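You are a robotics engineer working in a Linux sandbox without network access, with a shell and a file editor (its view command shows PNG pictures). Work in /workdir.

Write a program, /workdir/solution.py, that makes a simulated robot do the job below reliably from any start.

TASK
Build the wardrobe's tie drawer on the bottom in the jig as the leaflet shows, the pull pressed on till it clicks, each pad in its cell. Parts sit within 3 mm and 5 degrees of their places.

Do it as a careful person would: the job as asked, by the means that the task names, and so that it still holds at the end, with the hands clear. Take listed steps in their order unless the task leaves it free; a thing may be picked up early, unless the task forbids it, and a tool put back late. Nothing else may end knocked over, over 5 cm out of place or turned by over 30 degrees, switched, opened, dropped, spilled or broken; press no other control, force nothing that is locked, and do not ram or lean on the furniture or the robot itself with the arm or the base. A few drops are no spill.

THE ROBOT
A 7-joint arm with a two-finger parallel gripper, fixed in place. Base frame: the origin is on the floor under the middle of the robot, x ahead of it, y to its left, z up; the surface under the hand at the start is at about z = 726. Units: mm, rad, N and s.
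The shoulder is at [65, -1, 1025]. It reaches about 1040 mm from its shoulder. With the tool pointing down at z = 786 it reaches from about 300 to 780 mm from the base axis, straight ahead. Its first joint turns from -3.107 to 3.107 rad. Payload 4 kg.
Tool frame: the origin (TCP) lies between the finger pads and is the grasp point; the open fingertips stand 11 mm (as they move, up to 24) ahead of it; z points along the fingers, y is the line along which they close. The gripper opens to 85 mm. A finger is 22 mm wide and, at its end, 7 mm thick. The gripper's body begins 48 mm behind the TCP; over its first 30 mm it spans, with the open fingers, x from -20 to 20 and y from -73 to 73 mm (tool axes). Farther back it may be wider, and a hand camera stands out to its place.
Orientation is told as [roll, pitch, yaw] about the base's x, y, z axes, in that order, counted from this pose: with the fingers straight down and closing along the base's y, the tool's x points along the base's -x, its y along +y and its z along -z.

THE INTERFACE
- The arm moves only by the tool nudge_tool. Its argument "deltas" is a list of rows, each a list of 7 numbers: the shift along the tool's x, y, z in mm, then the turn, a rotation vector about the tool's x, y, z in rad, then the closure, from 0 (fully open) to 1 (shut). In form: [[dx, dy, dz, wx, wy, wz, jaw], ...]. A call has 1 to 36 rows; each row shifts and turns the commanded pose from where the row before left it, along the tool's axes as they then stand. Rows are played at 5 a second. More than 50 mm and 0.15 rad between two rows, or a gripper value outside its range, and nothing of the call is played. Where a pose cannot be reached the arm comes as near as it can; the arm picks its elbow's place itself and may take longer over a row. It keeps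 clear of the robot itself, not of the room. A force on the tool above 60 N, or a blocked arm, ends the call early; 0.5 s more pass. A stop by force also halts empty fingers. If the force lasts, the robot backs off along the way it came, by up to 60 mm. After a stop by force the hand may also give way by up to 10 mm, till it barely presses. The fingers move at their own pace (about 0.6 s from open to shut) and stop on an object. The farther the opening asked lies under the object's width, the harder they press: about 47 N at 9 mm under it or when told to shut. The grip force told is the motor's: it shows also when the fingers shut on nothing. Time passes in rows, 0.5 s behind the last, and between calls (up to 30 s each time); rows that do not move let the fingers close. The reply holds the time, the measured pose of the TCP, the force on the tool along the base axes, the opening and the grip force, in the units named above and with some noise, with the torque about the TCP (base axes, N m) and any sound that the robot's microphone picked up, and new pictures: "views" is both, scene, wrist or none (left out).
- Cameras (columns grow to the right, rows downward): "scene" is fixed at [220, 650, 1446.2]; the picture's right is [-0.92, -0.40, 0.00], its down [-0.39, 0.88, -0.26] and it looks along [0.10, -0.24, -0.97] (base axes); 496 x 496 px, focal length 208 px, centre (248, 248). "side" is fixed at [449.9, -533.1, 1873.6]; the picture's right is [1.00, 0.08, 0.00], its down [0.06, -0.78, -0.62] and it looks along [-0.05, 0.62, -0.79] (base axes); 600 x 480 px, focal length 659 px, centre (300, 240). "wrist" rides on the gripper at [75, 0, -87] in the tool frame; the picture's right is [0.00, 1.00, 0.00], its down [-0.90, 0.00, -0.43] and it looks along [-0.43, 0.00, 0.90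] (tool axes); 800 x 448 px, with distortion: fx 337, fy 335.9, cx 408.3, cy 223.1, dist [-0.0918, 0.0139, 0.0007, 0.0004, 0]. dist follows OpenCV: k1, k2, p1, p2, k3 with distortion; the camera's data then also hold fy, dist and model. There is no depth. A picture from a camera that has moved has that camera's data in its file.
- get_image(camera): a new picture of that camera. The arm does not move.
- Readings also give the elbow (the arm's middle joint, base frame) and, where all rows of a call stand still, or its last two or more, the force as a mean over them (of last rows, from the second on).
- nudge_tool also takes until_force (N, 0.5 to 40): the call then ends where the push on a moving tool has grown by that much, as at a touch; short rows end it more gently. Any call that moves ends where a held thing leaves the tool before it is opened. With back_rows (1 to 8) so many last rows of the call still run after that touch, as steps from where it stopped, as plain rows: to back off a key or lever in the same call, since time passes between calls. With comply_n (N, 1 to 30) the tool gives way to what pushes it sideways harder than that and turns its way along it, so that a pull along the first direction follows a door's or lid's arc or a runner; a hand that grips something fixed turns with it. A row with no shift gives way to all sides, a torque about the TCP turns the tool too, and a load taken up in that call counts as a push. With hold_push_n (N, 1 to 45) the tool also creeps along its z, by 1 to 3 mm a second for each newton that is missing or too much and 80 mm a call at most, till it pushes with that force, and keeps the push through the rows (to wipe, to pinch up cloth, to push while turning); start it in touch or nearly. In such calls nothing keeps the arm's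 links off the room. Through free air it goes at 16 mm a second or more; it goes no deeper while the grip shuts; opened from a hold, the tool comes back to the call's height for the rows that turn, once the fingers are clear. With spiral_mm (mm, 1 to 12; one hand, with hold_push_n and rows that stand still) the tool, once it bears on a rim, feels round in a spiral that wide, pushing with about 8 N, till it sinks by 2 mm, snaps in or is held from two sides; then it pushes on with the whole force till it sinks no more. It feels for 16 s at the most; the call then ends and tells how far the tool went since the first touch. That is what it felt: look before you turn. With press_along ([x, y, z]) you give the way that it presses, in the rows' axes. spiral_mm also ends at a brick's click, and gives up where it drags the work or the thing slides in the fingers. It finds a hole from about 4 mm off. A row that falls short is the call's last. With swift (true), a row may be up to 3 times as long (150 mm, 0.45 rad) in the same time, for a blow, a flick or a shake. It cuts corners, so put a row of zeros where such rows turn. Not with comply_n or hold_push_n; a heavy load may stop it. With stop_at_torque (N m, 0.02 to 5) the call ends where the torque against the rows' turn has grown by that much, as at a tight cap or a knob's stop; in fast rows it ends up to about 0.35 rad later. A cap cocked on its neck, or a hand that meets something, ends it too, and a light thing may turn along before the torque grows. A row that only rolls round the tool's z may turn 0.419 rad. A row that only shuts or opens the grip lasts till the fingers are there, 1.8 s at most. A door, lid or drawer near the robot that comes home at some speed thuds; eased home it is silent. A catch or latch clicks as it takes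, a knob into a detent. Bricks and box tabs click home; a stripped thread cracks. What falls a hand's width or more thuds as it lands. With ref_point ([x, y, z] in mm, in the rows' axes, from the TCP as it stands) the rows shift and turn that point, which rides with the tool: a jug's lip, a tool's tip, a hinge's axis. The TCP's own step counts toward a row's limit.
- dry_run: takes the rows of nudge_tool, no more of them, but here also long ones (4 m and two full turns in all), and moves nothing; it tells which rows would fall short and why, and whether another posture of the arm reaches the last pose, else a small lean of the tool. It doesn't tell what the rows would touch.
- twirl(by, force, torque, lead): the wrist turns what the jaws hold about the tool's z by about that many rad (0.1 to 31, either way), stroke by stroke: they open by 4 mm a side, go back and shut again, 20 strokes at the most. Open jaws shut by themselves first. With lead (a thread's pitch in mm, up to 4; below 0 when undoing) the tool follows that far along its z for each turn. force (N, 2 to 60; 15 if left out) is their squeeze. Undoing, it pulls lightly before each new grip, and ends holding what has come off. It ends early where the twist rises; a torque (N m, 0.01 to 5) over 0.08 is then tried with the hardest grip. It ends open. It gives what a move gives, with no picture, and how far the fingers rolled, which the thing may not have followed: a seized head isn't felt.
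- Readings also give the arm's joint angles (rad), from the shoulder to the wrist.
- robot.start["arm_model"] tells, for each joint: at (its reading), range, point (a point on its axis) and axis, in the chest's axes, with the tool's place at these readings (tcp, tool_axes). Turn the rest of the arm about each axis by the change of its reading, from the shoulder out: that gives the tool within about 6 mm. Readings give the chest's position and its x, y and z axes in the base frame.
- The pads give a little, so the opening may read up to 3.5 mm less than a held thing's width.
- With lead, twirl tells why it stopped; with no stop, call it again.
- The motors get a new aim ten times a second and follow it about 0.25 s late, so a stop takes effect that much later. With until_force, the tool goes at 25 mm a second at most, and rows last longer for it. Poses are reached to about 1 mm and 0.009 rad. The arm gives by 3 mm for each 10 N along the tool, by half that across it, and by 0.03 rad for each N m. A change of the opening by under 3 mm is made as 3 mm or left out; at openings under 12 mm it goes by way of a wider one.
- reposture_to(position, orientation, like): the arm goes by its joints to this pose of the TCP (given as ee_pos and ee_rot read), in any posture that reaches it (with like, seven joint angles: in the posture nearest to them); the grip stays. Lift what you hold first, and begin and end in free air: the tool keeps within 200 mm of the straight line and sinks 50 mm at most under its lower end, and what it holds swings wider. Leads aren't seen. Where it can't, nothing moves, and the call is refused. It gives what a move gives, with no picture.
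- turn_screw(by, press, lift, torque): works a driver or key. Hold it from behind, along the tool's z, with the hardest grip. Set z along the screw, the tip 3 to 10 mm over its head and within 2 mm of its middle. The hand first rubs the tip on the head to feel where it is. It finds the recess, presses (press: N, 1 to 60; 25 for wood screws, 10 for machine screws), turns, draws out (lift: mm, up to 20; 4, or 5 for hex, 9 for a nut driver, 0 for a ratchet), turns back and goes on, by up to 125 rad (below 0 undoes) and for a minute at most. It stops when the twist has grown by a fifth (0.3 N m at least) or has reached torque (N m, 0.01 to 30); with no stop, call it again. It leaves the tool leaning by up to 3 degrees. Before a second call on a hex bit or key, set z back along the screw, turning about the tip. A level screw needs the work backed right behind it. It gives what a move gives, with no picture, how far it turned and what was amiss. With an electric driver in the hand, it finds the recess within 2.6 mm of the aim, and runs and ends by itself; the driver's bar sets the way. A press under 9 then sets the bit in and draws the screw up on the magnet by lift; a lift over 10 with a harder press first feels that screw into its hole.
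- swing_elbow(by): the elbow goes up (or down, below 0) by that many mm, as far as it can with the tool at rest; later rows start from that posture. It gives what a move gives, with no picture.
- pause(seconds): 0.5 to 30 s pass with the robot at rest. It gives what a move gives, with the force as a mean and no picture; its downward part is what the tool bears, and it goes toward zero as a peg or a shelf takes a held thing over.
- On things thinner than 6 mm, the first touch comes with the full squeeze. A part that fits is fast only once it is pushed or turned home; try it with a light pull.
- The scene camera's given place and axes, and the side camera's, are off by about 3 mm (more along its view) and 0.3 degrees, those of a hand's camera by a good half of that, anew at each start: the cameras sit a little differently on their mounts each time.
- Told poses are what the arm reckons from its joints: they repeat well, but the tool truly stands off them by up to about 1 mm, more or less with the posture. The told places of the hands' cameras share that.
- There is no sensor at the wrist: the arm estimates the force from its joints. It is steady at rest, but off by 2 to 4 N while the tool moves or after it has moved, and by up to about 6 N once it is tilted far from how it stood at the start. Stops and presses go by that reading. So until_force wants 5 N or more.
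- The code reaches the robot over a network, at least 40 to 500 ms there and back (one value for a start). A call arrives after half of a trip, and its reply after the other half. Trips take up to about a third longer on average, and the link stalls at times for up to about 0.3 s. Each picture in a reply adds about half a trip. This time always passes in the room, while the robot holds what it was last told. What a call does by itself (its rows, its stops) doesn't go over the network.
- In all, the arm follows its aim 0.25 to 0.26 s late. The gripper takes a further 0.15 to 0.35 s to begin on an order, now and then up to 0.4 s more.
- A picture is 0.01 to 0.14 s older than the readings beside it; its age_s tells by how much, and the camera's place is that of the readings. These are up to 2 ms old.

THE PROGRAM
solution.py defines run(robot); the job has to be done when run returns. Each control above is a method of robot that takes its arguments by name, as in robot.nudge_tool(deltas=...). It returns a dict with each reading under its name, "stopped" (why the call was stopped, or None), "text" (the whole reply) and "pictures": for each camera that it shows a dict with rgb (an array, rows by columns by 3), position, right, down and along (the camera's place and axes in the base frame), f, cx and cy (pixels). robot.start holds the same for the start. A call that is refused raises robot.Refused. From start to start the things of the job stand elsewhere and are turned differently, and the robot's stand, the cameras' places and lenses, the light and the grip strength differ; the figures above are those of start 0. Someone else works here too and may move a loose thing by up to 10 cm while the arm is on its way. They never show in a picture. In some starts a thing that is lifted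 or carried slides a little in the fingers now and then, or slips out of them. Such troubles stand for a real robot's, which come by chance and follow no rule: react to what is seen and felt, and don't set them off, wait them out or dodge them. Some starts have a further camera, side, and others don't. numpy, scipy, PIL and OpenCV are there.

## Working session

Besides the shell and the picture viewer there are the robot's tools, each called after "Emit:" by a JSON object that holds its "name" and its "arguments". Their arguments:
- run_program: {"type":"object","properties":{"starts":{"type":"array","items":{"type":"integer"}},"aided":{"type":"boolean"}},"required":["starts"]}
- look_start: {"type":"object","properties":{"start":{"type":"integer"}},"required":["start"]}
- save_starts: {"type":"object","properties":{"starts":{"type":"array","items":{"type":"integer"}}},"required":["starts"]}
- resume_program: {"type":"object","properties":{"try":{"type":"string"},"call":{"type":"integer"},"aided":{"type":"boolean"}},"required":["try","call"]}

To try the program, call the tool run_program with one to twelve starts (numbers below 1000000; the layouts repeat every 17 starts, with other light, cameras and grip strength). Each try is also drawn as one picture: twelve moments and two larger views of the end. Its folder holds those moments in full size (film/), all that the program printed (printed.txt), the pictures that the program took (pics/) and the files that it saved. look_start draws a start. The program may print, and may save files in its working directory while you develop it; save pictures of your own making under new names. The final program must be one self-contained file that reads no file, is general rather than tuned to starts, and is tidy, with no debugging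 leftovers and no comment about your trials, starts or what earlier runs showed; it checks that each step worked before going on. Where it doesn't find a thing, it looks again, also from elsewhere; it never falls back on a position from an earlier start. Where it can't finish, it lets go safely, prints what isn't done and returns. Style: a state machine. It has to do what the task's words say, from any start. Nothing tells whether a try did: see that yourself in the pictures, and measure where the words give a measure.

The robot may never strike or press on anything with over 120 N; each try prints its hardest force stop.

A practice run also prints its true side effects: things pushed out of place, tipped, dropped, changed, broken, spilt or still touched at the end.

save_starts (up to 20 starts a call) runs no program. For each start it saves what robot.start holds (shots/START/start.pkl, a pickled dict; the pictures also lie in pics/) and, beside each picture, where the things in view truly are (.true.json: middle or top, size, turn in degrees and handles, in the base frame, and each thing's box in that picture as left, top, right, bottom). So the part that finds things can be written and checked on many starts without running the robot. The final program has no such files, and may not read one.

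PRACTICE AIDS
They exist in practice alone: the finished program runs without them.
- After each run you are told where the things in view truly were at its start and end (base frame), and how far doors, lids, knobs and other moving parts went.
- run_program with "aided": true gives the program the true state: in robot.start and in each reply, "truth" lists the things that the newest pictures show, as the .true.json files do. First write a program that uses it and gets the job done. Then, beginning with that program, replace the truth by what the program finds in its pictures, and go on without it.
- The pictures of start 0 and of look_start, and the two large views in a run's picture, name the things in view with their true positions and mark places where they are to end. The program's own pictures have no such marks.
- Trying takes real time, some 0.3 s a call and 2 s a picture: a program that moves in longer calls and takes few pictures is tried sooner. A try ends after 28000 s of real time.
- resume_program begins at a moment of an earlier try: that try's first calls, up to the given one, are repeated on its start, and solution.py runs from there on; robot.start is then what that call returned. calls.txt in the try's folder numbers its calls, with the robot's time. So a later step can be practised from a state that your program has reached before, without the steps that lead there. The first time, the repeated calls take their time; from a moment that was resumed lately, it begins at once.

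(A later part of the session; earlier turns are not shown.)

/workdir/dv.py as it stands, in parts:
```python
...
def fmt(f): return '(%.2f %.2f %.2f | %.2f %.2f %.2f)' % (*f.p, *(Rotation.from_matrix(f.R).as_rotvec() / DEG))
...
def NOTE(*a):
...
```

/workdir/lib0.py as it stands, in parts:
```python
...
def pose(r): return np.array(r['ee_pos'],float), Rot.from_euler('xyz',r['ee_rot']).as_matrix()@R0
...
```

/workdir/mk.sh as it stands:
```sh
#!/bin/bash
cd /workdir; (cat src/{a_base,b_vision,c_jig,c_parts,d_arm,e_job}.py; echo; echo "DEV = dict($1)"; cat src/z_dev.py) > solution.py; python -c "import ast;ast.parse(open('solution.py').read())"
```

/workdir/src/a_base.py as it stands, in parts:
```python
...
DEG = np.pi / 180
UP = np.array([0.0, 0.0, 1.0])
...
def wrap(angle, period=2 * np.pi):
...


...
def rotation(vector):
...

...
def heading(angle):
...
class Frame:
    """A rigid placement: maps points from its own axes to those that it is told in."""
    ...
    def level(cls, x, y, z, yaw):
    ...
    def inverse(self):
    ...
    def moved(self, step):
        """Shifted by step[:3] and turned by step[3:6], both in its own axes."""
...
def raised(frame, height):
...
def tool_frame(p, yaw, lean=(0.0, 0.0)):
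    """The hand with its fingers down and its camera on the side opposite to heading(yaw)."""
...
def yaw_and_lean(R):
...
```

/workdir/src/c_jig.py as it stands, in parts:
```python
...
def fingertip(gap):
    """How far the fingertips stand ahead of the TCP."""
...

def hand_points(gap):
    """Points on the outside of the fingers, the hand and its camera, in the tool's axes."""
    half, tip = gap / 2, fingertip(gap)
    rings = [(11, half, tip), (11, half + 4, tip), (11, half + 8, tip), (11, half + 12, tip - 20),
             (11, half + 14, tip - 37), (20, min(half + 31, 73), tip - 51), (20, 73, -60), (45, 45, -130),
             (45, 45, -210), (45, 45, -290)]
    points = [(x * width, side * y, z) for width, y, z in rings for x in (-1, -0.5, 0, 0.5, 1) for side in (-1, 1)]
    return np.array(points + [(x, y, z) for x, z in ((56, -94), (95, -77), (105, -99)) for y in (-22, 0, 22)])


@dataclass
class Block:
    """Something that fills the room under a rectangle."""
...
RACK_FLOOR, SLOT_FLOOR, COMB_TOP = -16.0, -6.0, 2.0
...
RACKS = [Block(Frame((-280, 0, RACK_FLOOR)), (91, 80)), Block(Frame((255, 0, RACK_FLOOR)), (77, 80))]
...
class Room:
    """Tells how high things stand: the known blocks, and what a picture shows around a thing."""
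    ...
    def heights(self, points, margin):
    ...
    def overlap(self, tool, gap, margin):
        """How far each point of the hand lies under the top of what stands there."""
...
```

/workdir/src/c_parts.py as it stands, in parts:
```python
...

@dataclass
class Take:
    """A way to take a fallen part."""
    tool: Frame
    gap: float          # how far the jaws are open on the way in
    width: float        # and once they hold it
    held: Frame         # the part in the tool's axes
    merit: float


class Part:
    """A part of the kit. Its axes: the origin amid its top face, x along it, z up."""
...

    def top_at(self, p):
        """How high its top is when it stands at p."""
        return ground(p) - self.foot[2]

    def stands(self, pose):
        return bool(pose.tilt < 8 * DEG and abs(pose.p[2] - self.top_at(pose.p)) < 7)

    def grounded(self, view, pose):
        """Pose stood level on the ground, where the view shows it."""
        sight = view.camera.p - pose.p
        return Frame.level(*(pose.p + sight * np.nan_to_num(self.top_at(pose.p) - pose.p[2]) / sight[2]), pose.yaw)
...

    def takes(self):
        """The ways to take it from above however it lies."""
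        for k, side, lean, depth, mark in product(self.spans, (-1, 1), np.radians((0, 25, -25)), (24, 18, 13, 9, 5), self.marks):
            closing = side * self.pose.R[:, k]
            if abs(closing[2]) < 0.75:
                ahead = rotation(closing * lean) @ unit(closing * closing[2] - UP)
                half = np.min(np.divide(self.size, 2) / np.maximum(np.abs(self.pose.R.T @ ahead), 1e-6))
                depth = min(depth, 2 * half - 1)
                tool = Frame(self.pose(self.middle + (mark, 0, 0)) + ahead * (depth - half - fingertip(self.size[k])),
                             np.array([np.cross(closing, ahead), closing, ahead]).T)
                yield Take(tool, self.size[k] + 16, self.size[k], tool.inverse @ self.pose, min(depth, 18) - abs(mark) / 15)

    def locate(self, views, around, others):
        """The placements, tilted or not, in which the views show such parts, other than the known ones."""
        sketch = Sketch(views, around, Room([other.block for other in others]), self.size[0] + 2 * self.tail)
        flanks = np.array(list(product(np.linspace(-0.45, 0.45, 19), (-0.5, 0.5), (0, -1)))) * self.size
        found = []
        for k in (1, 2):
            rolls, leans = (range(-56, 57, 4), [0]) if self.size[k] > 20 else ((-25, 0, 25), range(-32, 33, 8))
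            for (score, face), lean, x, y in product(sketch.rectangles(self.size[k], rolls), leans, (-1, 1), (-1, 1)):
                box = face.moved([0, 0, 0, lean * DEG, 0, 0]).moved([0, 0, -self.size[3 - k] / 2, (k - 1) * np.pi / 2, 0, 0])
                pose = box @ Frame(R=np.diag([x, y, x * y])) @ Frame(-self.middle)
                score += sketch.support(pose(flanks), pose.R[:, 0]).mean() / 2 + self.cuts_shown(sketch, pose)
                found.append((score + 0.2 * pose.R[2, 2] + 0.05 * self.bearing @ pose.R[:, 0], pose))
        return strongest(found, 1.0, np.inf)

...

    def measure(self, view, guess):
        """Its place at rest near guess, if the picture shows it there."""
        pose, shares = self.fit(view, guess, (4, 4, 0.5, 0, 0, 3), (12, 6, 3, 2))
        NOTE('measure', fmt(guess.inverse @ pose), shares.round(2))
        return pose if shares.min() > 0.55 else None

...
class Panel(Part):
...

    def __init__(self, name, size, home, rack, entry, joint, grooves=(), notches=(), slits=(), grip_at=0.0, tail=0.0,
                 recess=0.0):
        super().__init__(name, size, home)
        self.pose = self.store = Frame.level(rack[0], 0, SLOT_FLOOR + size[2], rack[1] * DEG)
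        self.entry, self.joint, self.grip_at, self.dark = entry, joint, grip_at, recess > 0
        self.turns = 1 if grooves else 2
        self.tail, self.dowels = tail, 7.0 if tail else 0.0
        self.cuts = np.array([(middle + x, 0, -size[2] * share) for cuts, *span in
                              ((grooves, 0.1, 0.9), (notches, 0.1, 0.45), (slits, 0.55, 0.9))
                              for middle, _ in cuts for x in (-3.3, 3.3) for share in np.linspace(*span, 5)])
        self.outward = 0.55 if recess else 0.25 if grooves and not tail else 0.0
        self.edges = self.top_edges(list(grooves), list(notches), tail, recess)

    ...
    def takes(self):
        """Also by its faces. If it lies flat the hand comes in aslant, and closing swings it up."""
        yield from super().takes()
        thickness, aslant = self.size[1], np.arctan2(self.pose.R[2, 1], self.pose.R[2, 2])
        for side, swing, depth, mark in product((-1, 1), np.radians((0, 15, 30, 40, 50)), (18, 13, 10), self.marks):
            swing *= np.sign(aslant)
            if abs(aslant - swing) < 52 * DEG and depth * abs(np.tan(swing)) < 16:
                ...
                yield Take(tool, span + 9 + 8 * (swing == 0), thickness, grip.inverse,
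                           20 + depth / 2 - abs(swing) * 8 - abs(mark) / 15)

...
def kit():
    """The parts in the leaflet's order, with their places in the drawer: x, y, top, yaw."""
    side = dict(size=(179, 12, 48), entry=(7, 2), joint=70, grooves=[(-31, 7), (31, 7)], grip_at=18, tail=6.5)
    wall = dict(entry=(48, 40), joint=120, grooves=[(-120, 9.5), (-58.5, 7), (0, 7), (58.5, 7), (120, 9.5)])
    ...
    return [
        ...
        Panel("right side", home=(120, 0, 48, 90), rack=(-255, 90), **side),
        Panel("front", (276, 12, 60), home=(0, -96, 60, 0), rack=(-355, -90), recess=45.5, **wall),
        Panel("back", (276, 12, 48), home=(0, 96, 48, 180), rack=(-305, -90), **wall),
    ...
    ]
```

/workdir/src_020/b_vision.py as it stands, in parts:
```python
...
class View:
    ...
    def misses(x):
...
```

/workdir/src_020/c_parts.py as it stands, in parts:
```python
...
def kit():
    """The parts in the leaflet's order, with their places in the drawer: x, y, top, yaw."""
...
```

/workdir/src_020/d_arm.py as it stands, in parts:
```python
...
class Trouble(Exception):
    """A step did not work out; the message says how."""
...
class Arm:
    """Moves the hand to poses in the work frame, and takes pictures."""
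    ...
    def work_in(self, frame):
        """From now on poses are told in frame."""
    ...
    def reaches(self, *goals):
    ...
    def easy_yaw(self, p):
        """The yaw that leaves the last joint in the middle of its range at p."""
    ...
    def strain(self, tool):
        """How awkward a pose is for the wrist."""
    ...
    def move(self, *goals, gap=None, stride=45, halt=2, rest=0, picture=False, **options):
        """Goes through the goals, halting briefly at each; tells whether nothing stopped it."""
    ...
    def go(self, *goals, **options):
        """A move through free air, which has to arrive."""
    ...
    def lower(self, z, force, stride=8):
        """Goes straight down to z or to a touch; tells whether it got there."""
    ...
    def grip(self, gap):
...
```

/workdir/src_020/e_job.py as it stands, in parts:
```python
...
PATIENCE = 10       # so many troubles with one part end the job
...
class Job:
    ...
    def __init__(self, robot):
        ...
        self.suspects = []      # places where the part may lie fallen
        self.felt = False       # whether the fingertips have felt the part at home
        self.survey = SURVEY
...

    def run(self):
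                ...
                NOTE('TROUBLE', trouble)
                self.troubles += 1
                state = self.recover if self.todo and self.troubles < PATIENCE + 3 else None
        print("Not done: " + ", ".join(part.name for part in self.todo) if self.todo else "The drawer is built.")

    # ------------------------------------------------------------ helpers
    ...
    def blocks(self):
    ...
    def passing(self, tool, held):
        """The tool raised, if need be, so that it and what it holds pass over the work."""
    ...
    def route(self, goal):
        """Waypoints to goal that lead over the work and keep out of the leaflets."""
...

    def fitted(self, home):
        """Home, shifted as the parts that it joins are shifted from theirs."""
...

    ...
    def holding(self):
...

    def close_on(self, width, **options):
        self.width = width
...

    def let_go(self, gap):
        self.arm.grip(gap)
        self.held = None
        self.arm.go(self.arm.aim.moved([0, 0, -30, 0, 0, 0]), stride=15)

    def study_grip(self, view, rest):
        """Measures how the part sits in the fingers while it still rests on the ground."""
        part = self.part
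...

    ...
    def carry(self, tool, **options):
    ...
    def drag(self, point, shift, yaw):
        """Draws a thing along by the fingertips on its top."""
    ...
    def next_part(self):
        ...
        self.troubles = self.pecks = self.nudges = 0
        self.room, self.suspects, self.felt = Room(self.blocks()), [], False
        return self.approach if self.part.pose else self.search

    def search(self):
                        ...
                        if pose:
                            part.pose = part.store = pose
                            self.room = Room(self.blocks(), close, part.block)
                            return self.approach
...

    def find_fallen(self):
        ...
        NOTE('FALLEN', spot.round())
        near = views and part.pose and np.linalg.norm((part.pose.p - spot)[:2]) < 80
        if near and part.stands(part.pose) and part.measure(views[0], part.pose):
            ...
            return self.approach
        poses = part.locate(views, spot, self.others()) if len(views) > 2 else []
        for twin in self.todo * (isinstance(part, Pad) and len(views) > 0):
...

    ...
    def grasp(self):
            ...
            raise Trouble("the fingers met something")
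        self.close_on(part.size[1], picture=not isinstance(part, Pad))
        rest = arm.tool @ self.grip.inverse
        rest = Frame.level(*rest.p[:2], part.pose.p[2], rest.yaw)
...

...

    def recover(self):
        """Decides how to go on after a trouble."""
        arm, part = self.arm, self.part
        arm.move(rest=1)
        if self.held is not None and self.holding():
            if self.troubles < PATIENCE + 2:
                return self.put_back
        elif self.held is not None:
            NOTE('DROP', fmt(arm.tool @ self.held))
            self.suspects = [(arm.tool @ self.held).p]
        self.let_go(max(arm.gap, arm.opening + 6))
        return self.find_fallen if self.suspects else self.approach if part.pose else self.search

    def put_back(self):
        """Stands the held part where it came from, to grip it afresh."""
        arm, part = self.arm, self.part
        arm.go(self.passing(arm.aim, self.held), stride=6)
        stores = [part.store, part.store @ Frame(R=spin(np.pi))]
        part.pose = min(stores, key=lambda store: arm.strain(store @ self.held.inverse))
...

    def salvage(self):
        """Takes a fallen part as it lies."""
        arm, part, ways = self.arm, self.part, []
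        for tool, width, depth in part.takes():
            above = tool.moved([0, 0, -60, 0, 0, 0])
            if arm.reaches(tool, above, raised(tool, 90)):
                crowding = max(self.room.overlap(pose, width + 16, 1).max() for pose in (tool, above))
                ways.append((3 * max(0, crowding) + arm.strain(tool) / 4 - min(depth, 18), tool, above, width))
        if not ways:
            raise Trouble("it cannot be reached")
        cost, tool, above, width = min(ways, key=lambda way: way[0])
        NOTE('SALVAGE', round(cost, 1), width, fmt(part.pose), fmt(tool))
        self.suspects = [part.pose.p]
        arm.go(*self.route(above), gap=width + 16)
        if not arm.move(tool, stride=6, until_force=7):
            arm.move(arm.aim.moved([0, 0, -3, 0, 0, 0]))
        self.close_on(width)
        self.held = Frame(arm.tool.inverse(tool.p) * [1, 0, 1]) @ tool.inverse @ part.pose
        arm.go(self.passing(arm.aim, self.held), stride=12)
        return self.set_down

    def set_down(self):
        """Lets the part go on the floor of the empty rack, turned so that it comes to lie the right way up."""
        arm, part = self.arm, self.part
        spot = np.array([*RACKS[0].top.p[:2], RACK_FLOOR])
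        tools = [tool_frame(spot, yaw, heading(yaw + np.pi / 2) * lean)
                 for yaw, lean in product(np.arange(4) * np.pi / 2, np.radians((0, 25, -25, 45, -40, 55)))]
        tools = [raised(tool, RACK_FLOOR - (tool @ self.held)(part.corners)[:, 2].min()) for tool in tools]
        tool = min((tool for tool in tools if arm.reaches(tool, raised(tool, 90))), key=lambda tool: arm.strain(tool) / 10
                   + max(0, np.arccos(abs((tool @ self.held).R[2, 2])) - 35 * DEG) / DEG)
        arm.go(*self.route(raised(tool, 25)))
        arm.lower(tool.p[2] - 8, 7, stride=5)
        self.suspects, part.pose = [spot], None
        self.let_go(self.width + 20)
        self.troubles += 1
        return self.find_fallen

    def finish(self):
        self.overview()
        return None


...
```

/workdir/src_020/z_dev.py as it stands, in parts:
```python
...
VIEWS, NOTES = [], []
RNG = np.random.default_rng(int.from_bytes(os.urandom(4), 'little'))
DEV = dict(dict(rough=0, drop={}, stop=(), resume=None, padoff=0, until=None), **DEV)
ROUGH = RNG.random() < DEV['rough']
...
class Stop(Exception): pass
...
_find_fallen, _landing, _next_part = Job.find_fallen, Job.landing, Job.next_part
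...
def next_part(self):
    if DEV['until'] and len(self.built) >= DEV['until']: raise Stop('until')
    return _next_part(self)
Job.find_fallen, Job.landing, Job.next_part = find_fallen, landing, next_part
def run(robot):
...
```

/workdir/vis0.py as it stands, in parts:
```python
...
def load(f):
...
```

View /workdir/tmp/o.png

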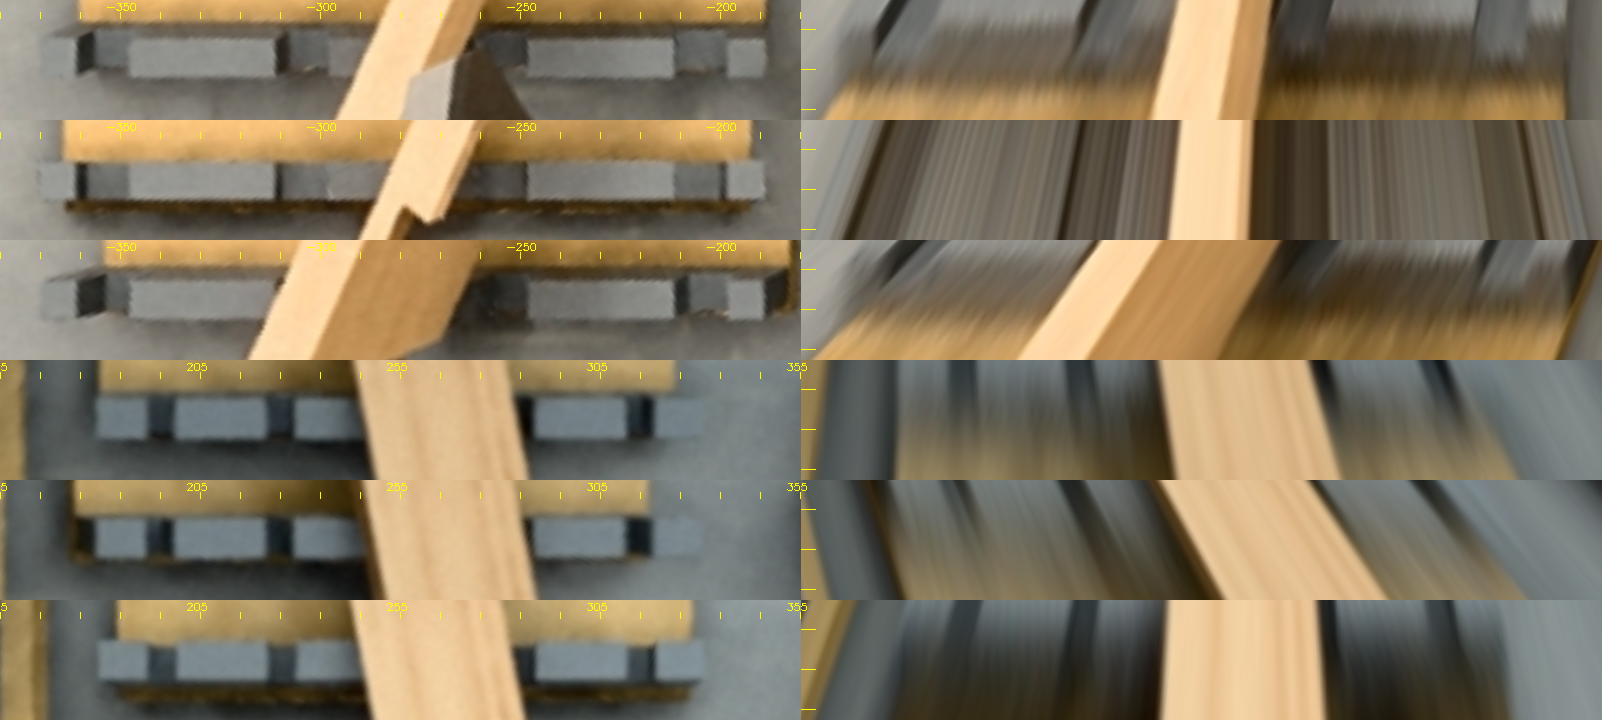

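```bash
cd /workdir && cat > tmp/ed.py <<'EOF'
def sub(f,a,b,n=1):
    f='/workdir/src/'+f+'.py'; s=open(f).read(); assert s.count(a)>=1,(f,a); assert n!=1 or s.count(a)==1,(f,a,s.count(a)); open(f,'w').write(s.replace(a,b))
def cut(f,a,b,new):
    f='/workdir/src/'+f+'.py'; s=open(f).read(); i=s.index(a); j=s.index(b,i); open(f,'w').write(s[:i]+new+s[j:])
EOF
python - <<'EOF'
exec(open('tmp/ed.py').read())
cut('c_jig','def hand_points','@dataclass','''def hand_points(gap):
    """Points on the outside of the fingers, the hand and its camera, in the tool's axes."""
    half, tip = gap / 2, fingertip(gap)
    profile = [(11, half, tip), (11, half + 8, tip), (11, half + 12, tip - 20), (11, half + 14, tip - 37),
               (20, min(half + 31, 73), tip - 51), (20, 73, -60), (45, 45, -130), (45, 45, -290)]
    rings = np.vstack([np.linspace(a, b, count, endpoint=False)
                       for a, b, count in zip(profile, profile[1:], (2, 3, 2, 2, 3, 6, 6))])
    points = rings[:, None] * [(x, y, 1) for x in (-1, -0.5, 0, 0.5, 1) for y in (-1, 1)]
    return np.vstack([*points, [(x, y, z) for x, z in ((56, -94), (95, -77), (105, -99)) for y in (-22, 0, 22)]])


''')
sub('c_parts','''    def locate(self, views, around, others):
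        """The placements''','''    def layings(self, held):
        """Tool poses, with their costs, that lay it in the empty rack so that it settles the right way up."""
        for yaw, lean in product(np.arange(4) * np.pi / 2, np.radians((0, 25, -25, 45, -40, 55))):
            tool = tool_frame(RACKS[0].top.p, yaw, heading(yaw + np.pi / 2) * lean)
            tilt = np.arccos(min(1, abs((tool @ held).R[2, 2]))) / DEG
            yield raised(tool, RACK_FLOOR - (tool @ held)(self.corners)[:, 2].min()), max(0, tilt - 35)

    def locate(self, views, around, others):
        """The placements''')
sub('c_parts','''    def measure(self, view, guess):
        fits = [''','''    def layings(self, held):
        """Flat, with room for a finger under its top: a wall on the racked dividers, a divider on the walls' rack."""
        x, z = (275, SLOT_FLOOR + 36) if self.turns == 1 else (-290, COMB_TOP)
        inward, face = np.array([-np.sign(x), 0, 0]), np.sign(self.pose.R[2, 1]) * UP
        yield Frame((x, 0, z + self.size[1] / 2), np.array([np.cross(face, inward), face, inward]).T) @ held.inverse, 0

    def measure(self, view, guess):
        fits = [''')
sub('c_parts','''    def top_at(self, p):
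        return SLOT''','''    def stands(self, pose):
        """One that has fallen is always stood in its slot afresh."""
        return False

    def top_at(self, p):
        return SLOT''')
J='e_job'
sub(J,'''        self.felt = False  ''','''        self.misses = []        # tool poses in which the fallen part was not got
        self.felt = False  ''')
sub(J,'''    def fitted(self, home):''','''    def laying(self, held):
        """The handiest way to lay down a part that is held as it fell: its cost and the tool's pose."""
        ways = [(cost + self.arm.strain(tool) / 10, tool) for tool, cost in self.part.layings(held)
                if self.arm.reaches(tool, raised(tool, 90))]
        return min(ways, key=lambda way: way[0], default=(np.inf, None))

    def fitted(self, home):''')
cut(J,'    def close_on(','    def study_grip','''    def let_go(self, gap):
        if self.held is not None:
            self.part.bearing, self.held = (self.arm.tool @ self.held).R[:, 0], None
        self.arm.grip(gap)
        self.arm.go(self.arm.aim.moved([0, 0, -30, 0, 0, 0]), stride=15)

''')
sub(J,'''        self.close_on(part.size[1], picture=not isinstance(part, Pad))
''','''        self.width = part.size[1]
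        arm.grip(0)
        arm.move(rest=1, picture=not isinstance(part, Pad))
        if not self.holding():
            raise Trouble("the fingers did not get it")
''')
sub(J,"self.room, self.suspects, self.felt = Room(self.blocks()), [], False","self.room, self.suspects, self.misses, self.felt = Room(self.blocks()), [], [], False")
sub(J,'''                            part.pose = part.store = pose
''','''                            part.pose, part.store = pose, part.store if isinstance(part, Panel) else pose
''')
cut(J,'        near = views and part.pose','        poses = part.locate','')
sub(J,'''            self.troubles += 1
            return self.search
        turn''','''            self.troubles += 1
            return self.find_fallen if self.suspects else self.search
        self.suspects = []
        turn''')
cut(J,'    def recover(self):','    def put_back','''    def recover(self):
        """Decides how to go on after a trouble."""
        arm, part = self.arm, self.part
        arm.move(rest=1)
        fell_back = False
        if self.held is not None and self.holding():
            if self.troubles < PATIENCE + 2:
                return self.put_back if self.width == part.size[1] or isinstance(part, Pad) else self.set_down
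        elif self.held is not None:
            NOTE('DROP', fmt(arm.tool @ self.held))
            self.suspects = [(arm.tool @ self.held).p]
            fell_back = part.pose.tilt < DEG and np.linalg.norm((part.pose.p - self.suspects[0])[:2]) < 40
        self.let_go(max(arm.gap, arm.opening + 6))
        if self.suspects and not fell_back:
            return self.find_fallen
        return self.approach if part.pose else self.search

''')
cut(J,'    def salvage(self):','    def finish','''    def salvage(self):
        """Takes a fallen part as it lies."""
        arm, part, ways = self.arm, self.part, []
        for take in part.takes():
            crowding = max(self.room.overlap(take.tool.moved([0, 0, -back, 0, 0, 0]), take.gap, 1).max() for back in (0, 8, 25, 60))
            missed = sum(np.linalg.norm(take.tool((0, 0, -40)) - tool((0, 0, -40))) < 14 for tool in self.misses)
            ways.append((3 * max(0, crowding) + arm.strain(take.tool) / 12 + 8 * missed - take.merit, take))
        for cost, take in sorted(ways, key=lambda way: way[0]):
            upright = isinstance(part, Panel) and take.width == part.size[1]
            above = take.tool.moved([0, 0, -60, 0, 0, 0])
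            if arm.reaches(take.tool, above, raised(take.tool, 90)) and (upright or self.laying(take.held)[1]):
                break
        else:
            self.suspects = [part.pose.p]
            raise Trouble("it cannot be reached")
        NOTE('SALVAGE', round(cost, 1), take.width, round(take.gap), fmt(part.pose), fmt(take.tool), take.held.p.round())
        self.suspects, self.width = [part.pose.p], take.width
        self.misses.append(take.tool)
        arm.go(*self.route(above), gap=take.gap)
        if not arm.move(take.tool, stride=6, until_force=7):
            arm.move(arm.aim.moved([0, 0, -3, 0, 0, 0]))
        self.held = Frame(arm.tool.inverse(take.tool.p) * [1, 0, 1]) @ take.held
        arm.grip(0)
        arm.move(raised(arm.aim, 36), stride=4)
        self.carry(self.passing(arm.aim, self.held), stride=12)
        self.suspects, self.misses = [], []
        return self.put_back if upright else self.set_down

    def set_down(self):
        """Lays the part down where it can be taken in a better way."""
        arm, part = self.arm, self.part
        tool = self.laying(self.held)[1]
        self.carry(raised(tool, 25))
        arm.lower(tool.p[2] - 8, 7, stride=5)
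        self.suspects, part.pose = [(tool @ self.held)(part.middle)], None
        self.let_go(self.width + 16)
        self.troubles += 1
        return self.find_fallen

''')
EOF
cat > tmp/f6.py <<'EOF'
exec(open('dv.py').read().split("if __name__")[0])
import time
for s in range(17):
    st=pickle.load(open(f'shots/{s}/start.pkl','rb')); T=[]
    for f in glob.glob(f'shots/{s}/pics/*.true.json'):
        for t in json.load(open(f))['things']:
            if not any(t['centre']==u['centre'] for u in T): T.append(t)
    b=[t for t in T if t['name']=='long divider']; J=Frame.level(*np.mean([t['centre'][:2] for t in b],0),741,(b[0]['yaw']-90)*DEG).moved([-210,0,0,0,0,0])
    class R: start=st
    arm=Arm(R); arm.work_in(J); out=[]
    for n in (0,2,4,8):
        K=kit(); part=K[n]
        for p in K[:n]: p.pose=p.home
        room=Room([p.block for p in K if p.pose and p is not part])
        part.pose=Frame(R=rotation([np.pi/2,0,0])); part.pose=list(part.layings(Frame()))[0][0]
        W=[]; t=time.time()
        for k in part.takes():
            c=max(room.overlap(k.tool.moved([0,0,-b,0,0,0]),k.gap,1).max() for b in (0,8,25,60)); W.append((3*max(0,c)+arm.strain(k.tool)/12-k.merit,c,k))
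        for i,(sc,c,k) in enumerate(sorted(W,key=lambda w:w[0])):
            if arm.reaches(k.tool,k.tool.moved([0,0,-60,0,0,0]),raised(k.tool,90)): break
        lay=[arm.reaches(k.tool,raised(k.tool,90)) for k in Part.takes(part) if k.held.p[0]==0 or abs(k.held.p[0])<1]
        out.append('%d: #%d c%.1f w%d lean%.0f d%.0f lay%d/%d'%(n,i,c,k.width,np.linalg.norm(yaw_and_lean(k.tool.R)[1])/DEG,24-k.held.p[2],sum(lay),len(lay)))
    print(s,' | '.join(out),round(time.time()-t,1))
EOF
python tmp/f6.py; python tmp/f4.py | grep -v cand
```

```text
0 0: #0 c-5.7 w48 lean25 d8 lay20/30 | 2: #0 c-6.9 w60 lean25 d11 lay20/30 | 4: #0 c-0.4 w6 lean50 d13 lay20/30 | 8: #0 c-0.4 w6 lean50 d13 lay20/30 1.4
1 0: #0 c-5.7 w48 lean25 d8 lay30/30 | 2: #0 c-6.9 w60 lean25 d11 lay30/30 | 4: #0 c-0.4 w6 lean50 d13 lay30/30 | 8: #0 c-0.4 w6 lean50 d13 lay30/30 1.3
2 0: #3 c-5.7 w48 lean25 d8 lay28/30 | 2: #3 c-6.9 w60 lean25 d11 lay28/30 | 4: #0 c-0.4 w6 lean50 d13 lay20/30 | 8: #0 c-0.4 w6 lean50 d13 lay20/30 1.3
3 0: #0 c-5.7 w48 lean25 d8 lay30/30 | 2: #0 c-6.9 w60 lean25 d11 lay30/30 | 4: #0 c-0.4 w6 lean50 d13 lay30/30 | 8: #0 c-0.4 w6 lean50 d13 lay30/30 1.2
4 0: #0 c-5.7 w48 lean25 d8 lay30/30 | 2: #0 c-6.9 w60 lean25 d11 lay30/30 | 4: #0 c-0.4 w6 lean50 d13 lay30/30 | 8: #0 c-0.4 w6 lean50 d13 lay30/30 1.2
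5 0: #0 c-5.7 w48 lean25 d8 lay30/30 | 2: #0 c-6.9 w60 lean25 d11 lay30/30 | 4: #0 c-0.4 w6 lean50 d13 lay30/30 | 8: #0 c-0.4 w6 lean50 d13 lay30/30 0.9
6 0: #0 c-5.7 w48 lean25 d8 lay30/30 | 2: #0 c-6.9 w60 lean25 d11 lay30/30 | 4: #0 c-0.4 w6 lean50 d13 lay30/30 | 8: #0 c-0.4 w6 lean50 d13 lay30/30 0.7
7 0: #3 c-5.7 w48 lean25 d8 lay28/30 | 2: #3 c-6.9 w60 lean25 d11 lay28/30 | 4: #0 c-0.4 w6 lean50 d13 lay20/30 | 8: #0 c-0.4 w6 lean50 d13 lay20/30 0.9
8 0: #0 c-5.7 w48 lean25 d8 lay30/30 | 2: #0 c-6.9 w60 lean25 d11 lay30/30 | 4: #0 c-0.4 w6 lean50 d13 lay30/30 | 8: #0 c-0.4 w6 lean50 d13 lay30/30 0.7
9 0: #0 c-5.7 w48 lean25 d8 lay30/30 | 2: #0 c-6.9 w60 lean25 d11 lay30/30 | 4: #0 c-0.4 w6 lean50 d13 lay30/30 | 8: #0 c-0.4 w6 lean50 d13 lay30/30 0.7
10 0: #0 c-5.7 w48 lean25 d8 lay30/30 | 2: #0 c-6.9 w60 lean25 d11 lay30/30 | 4: #0 c-0.4 w6 lean50 d13 lay30/30 | 8: #0 c-0.4 w6 lean50 d13 lay30/30 0.7
11 0: #0 c-5.7 w48 lean25 d8 lay20/30 | 2: #0 c-6.9 w60 lean25 d11 lay20/30 | 4: #0 c-0.4 w6 lean50 d13 lay20/30 | 8: #0 c-0.4 w6 lean50 d13 lay20/30 0.8
12 0: #0 c-5.7 w48 lean25 d8 lay30/30 | 2: #0 c-6.9 w60 lean25 d11 lay30/30 | 4: #0 c-0.4 w6 lean50 d13 lay30/30 | 8: #0 c-0.4 w6 lean50 d13 lay30/30 0.7
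13 0: #0 c-5.7 w48 lean25 d8 lay30/30 | 2: #0 c-6.9 w60 lean25 d11 lay30/30 | 4: #0 c-0.4 w6 lean50 d13 lay30/30 | 8: #0 c-0.4 w6 lean50 d13 lay30/30 0.7
14 0: #3 c-5.7 w48 lean25 d8 lay20/30 | 2: #3 c-6.9 w60 lean25 d11 lay20/30 | 4: #0 c-0.4 w6 lean50 d13 lay20/30 | 8: #0 c-0.4 w6 lean50 d13 lay20/30 1.3
15 0: #0 c-5.7 w48 lean25 d8 lay20/30 | 2: #0 c-6.9 w60 lean25 d11 lay20/30 | 4: #0 c-0.4 w6 lean50 d13 lay20/30 | 8: #0 c-0.4 w6 lean50 d13 lay20/30 0.8
16 0: #0 c-5.7 w48 lean25 d8 lay20/30 | 2: #0 c-6.9 w60 lean25 d11 lay20/30 | 4: #0 c-0.4 w6 lean50 d13 lay20/30 | 8: #0 c-0.4 w6 lean50 d13 lay20/30 0.9
        11.6s -19.5 -2.7 6 34 [  7. -35.] [ 0.  0. 11.]
        12.0s -29.0 -42.7 6 23 [  2. -11.] [0. 0. 6.]
        11.1s -29.0 -48.3 12 29 [-0.  0.] [0. 0. 6.]
        9.4s -29.0 -44.1 12 29 [-0.  0.] [0. 0. 6.]
        9.4s -21.0 0.1 6 32 [ -8. -46.] [30. -0.  6.]
        10.8s -23.4 -4.2 12 40 [ -2. -46.] [0. 0. 6.]
        12.5s -3.0 -5.2 36 52 [ 0. -0.] [ 30. -18.  21.]
        10.6s -18.7 -32.5 6 32 [-52.  -2.] [70. -0.  6.]
        9.3s -12.4 -1.3 48 64 [25.  0.] [  0. -24.  16.]
        9.2s 71.9 25.6 48 64 [-0.  8.] [  0. -24.  23.]
        9.0s -6.9 -10.1 36 52 [ 7. 24.] [  0. -18.  20.]
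        13.5s 6.0 8.0 6 30 [ 0. -0.] [ 0.  0. 14.]
```

```bash
cd /workdir && python - <<'EOF'
exec(open('tmp/ed.py').read())
P,J='c_parts','e_job'
cut(P,'''        """Flat, with room for a finger''','        yield Frame((x, 0, z +','''        """Flat on a rack, with room for a finger under its top, which lies at x and faces the given way."""
        x, z, facing = self.trestle
        inward, face = np.array([facing, 0, 0]), np.sign(self.pose.R[2, 1]) * UP
''')
sub(P,'''grooves=(), notches=(), slits=(), grip_at=0.0, tail=0.0,
                 recess=0.0):''','''grooves=(), notches=(), slits=(), grip_at=0.0, tail=0.0,
                 recess=0.0, trestle=(-290, COMB_TOP, 1)):''')
sub(P,'self.entry, self.joint, self.grip_at, self.dark = entry, joint, grip_at, recess > 0','self.entry, self.joint, self.grip_at, self.dark, self.trestle = entry, joint, grip_at, recess > 0, trestle')
sub(P,'grip_at=18, tail=6.5)','grip_at=18, tail=6.5,\n                trestle=(179, 30, -1))')
sub(P,'recess=45.5, **wall)','recess=45.5, trestle=(331, 30, 1), **wall)')
sub(P,'''        """The ways to take it from above however it lies."""''','''        """The ways to take it from above however it lies."""''')
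sub(P,'''    def takes(self):
        """The ways to take it from above''','''    def extent(self, direction):
        """How far it reaches from its middle that way."""
        return np.min(np.divide(self.size, 2) / np.maximum(np.abs(self.pose.R.T @ direction), 1e-6))

    def takes(self):
        """The ways to take it from above''')
sub(P,'''                half = np.min(np.divide(self.size, 2) / np.maximum(np.abs(self.pose.R.T @ ahead), 1e-6))
''','''                half = self.extent(ahead)
''')
sub(P,"    merit: float\n","    merit: float\n    upright: bool = False       # whether it can be stood in its slot from this grip\n")
sub(P,"20 + depth / 2 - abs(swing) * 8 - abs(mark) / 15)","20 + depth / 2 - abs(swing) * 8 - abs(mark) / 15, upright=True)")
sub(J,'''    def laying(self, held):''','''    def taking(self):
        """The best way to take the fallen part, with its cost."""
        arm, ways = self.arm, []
        for take in self.part.takes():
            way_in = [take.tool.moved([0, 0, -back, 0, 0, 0]) for back in (0, 8, 25, 60)]
            crowding = max(self.room.overlap(tool, take.gap, 1).max() for tool in way_in)
            missed = sum(np.linalg.norm(take.tool((0, 0, -40)) - tool((0, 0, -40))) < 14 for tool in self.misses)
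            ways.append((3 * max(0, crowding) + arm.strain(take.tool) / 12 + 8 * missed - take.merit, take, way_in[-1]))
        for cost, take, above in sorted(ways, key=lambda way: way[0]):
            if arm.reaches(take.tool, above, raised(take.tool, 90)) and (take.upright or self.laying(take.held)[1]):
                return cost, take
        return np.inf, None

    def laying(self, held):''')
cut(J,'''        arm, part, ways = self.arm, self.part, []
        for take in part.takes():''',"        NOTE('SALVAGE'",'''        arm, part = self.arm, self.part
        self.suspects = [part.pose.p]
        cost, take = self.taking()
        if cost > 15 + 15 * self.nudges:
            return self.draw_clear
''')
sub(J,'''        self.suspects, self.width = [part.pose.p], take.width
        self.misses.append(take.tool)
        arm.go(*self.route(above), gap=take.gap)
''','''        self.width, self.misses = take.width, [*self.misses, take.tool]
        arm.go(*self.route(take.tool.moved([0, 0, -60, 0, 0, 0])), gap=take.gap)
''')
sub(J,'''        self.suspects, self.misses = [], []
        return self.put_back if upright else self.set_down
''','''        self.suspects, self.misses, self.nudges = [], [], 0
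        return self.put_back if take.upright else self.set_down

    def draw_clear(self):
        """Draws a fallen part away from what is in the fingers' way."""
        part, pose, ways = self.part, self.part.pose, []
        body = np.array(list(product(np.linspace(-0.5, 0.5, 41), (-0.5, 0, 0.5), (0, -0.5, -1)))) * part.size
        for shift in (22 * heading(pose.yaw + k * np.pi / 4) for k in range(8)):
            part.pose = Frame(pose.p + shift, pose.R)
            points = np.vstack([pose(body) + share * shift for share in (0.5, 1)])
            blocked = max(0, (self.room.heights(points, 0) - points[:, 2]).max() - 3)
            ways.append((min(self.taking()[0], 200) + 5 * blocked, shift))
        part.pose, shift = pose, min(ways, key=lambda way: way[0])[1]
        NOTE('CLEAR', [round(float(way[0])) for way in ways], shift.round())
        self.nudges, self.troubles = self.nudges + 1, self.troubles + 1
        easy = self.arm.easy_yaw(pose.p)
        self.drag(pose(part.middle) + UP * part.extent(UP), shift, easy + wrap(pose.yaw + np.pi / 2 - easy, np.pi))
        return self.find_fallen
''')
EOF
python tmp/f6.py | sed 's/lay/L/g; s/lean//g' | cut -c1-150
```

```text
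0 0: #0 c-25.3 w12 50 d18 L10/30 | 2: #0 c-26.1 w12 50 d18 L20/30 | 4: #0 c-0.4 w6 50 d13 L20/30 | 8: #0 c-0.4 w6 50 d13 L20/30 1.0
1 0: #0 c-25.3 w12 50 d18 L30/30 | 2: #11 c-21.9 w12 40 d12 L30/30 | 4: #0 c-0.4 w6 50 d13 L30/30 | 8: #0 c-0.4 w6 50 d13 L30/30 0.6
2 0: #0 c-25.3 w12 50 d18 L20/30 | 2: #17 c-21.9 w12 40 d12 L28/30 | 4: #0 c-0.4 w6 50 d13 L20/30 | 8: #0 c-0.4 w6 50 d13 L20/30 0.6
3 0: #0 c-25.3 w12 50 d18 L22/30 | 2: #0 c-26.1 w12 50 d18 L30/30 | 4: #0 c-0.4 w6 50 d13 L30/30 | 8: #0 c-0.4 w6 50 d13 L30/30 0.6
4 0: #0 c-25.3 w12 50 d18 L20/30 | 2: #11 c-21.9 w12 40 d12 L30/30 | 4: #0 c-0.4 w6 50 d13 L30/30 | 8: #0 c-0.4 w6 50 d13 L30/30 0.6
5 0: #0 c-25.3 w12 50 d18 L22/30 | 2: #0 c-26.1 w12 50 d18 L30/30 | 4: #0 c-0.4 w6 50 d13 L30/30 | 8: #0 c-0.4 w6 50 d13 L30/30 0.6
6 0: #0 c-25.3 w12 50 d18 L30/30 | 2: #21 c-0.9 w60 25 d11 L30/30 | 4: #0 c-0.4 w6 50 d13 L30/30 | 8: #0 c-0.4 w6 50 d13 L30/30 0.6
7 0: #0 c-25.3 w12 50 d18 L20/30 | 2: #17 c-21.9 w12 40 d12 L28/30 | 4: #0 c-0.4 w6 50 d13 L20/30 | 8: #0 c-0.4 w6 50 d13 L20/30 0.7
8 0: #0 c-25.3 w12 50 d18 L30/30 | 2: #3 c-26.1 w12 50 d18 L30/30 | 4: #0 c-0.4 w6 50 d13 L30/30 | 8: #0 c-0.4 w6 50 d13 L30/30 0.6
9 0: #0 c-25.3 w12 50 d18 L15/30 | 2: #0 c-26.1 w12 50 d18 L30/30 | 4: #0 c-0.4 w6 50 d13 L30/30 | 8: #0 c-0.4 w6 50 d13 L30/30 0.6
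10 0: #0 c-25.3 w12 50 d18 L20/30 | 2: #0 c-26.1 w12 50 d18 L30/30 | 4: #0 c-0.4 w6 50 d13 L30/30 | 8: #0 c-0.4 w6 50 d13 L30/30 0.6
11 0: #0 c-25.3 w12 50 d18 L10/30 | 2: #0 c-26.1 w12 50 d18 L20/30 | 4: #0 c-0.4 w6 50 d13 L20/30 | 8: #0 c-0.4 w6 50 d13 L20/30 0.7
12 0: #0 c-25.3 w12 50 d18 L20/30 | 2: #0 c-26.1 w12 50 d18 L30/30 | 4: #0 c-0.4 w6 50 d13 L30/30 | 8: #0 c-0.4 w6 50 d13 L30/30 0.8
13 0: #0 c-25.3 w12 50 d18 L30/30 | 2: #11 c-21.9 w12 40 d12 L30/30 | 4: #0 c-0.4 w6 50 d13 L30/30 | 8: #0 c-0.4 w6 50 d13 L30/30 0.6
14 0: #0 c-25.3 w12 50 d18 L30/30 | 2: #24 c-0.9 w60 25 d11 L20/30 | 4: #0 c-0.4 w6 50 d13 L20/30 | 8: #0 c-0.4 w6 50 d13 L20/30 0.6
15 0: #0 c-25.3 w12 50 d18 L10/30 | 2: #0 c-26.1 w12 50 d18 L20/30 | 4: #0 c-0.4 w6 50 d13 L20/30 | 8: #0 c-0.4 w6 50 d13 L20/30 1.0
16 0: #0 c-25.3 w12 50 d18 L10/30 | 2: #0 c-26.1 w12 50 d18 L20/30 | 4: #0 c-0.4 w6 50 d13 L20/30 | 8: #0 c-0.4 w6 50 d13 L20/30 0.8
```

```bash
cd /workdir && python - <<'EOF'
exec(open('tmp/ed.py').read())
sub('z_dev',"until=None), **DEV)","until=None, after=False), **DEV)")
sub('z_dev',"    return _next_part(self)\nJob","    if DEV['after'] and any(n.startswith('FORCED') for n in NOTES): raise Stop('after')\n    return _next_part(self)\nJob")
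EOF
./mk.sh "" && python mock.py 0 6 13 2>&1 | tail -8; ./mk.sh "drop={'one':[0,1,2,2,3,3,4,5,6,7]}, after=True"
```

```text
The drawer is built.
0 time 533 pics 82
The drawer is built.
6 time 520 pics 81
The drawer is built.
13 time 501 pics 74
```

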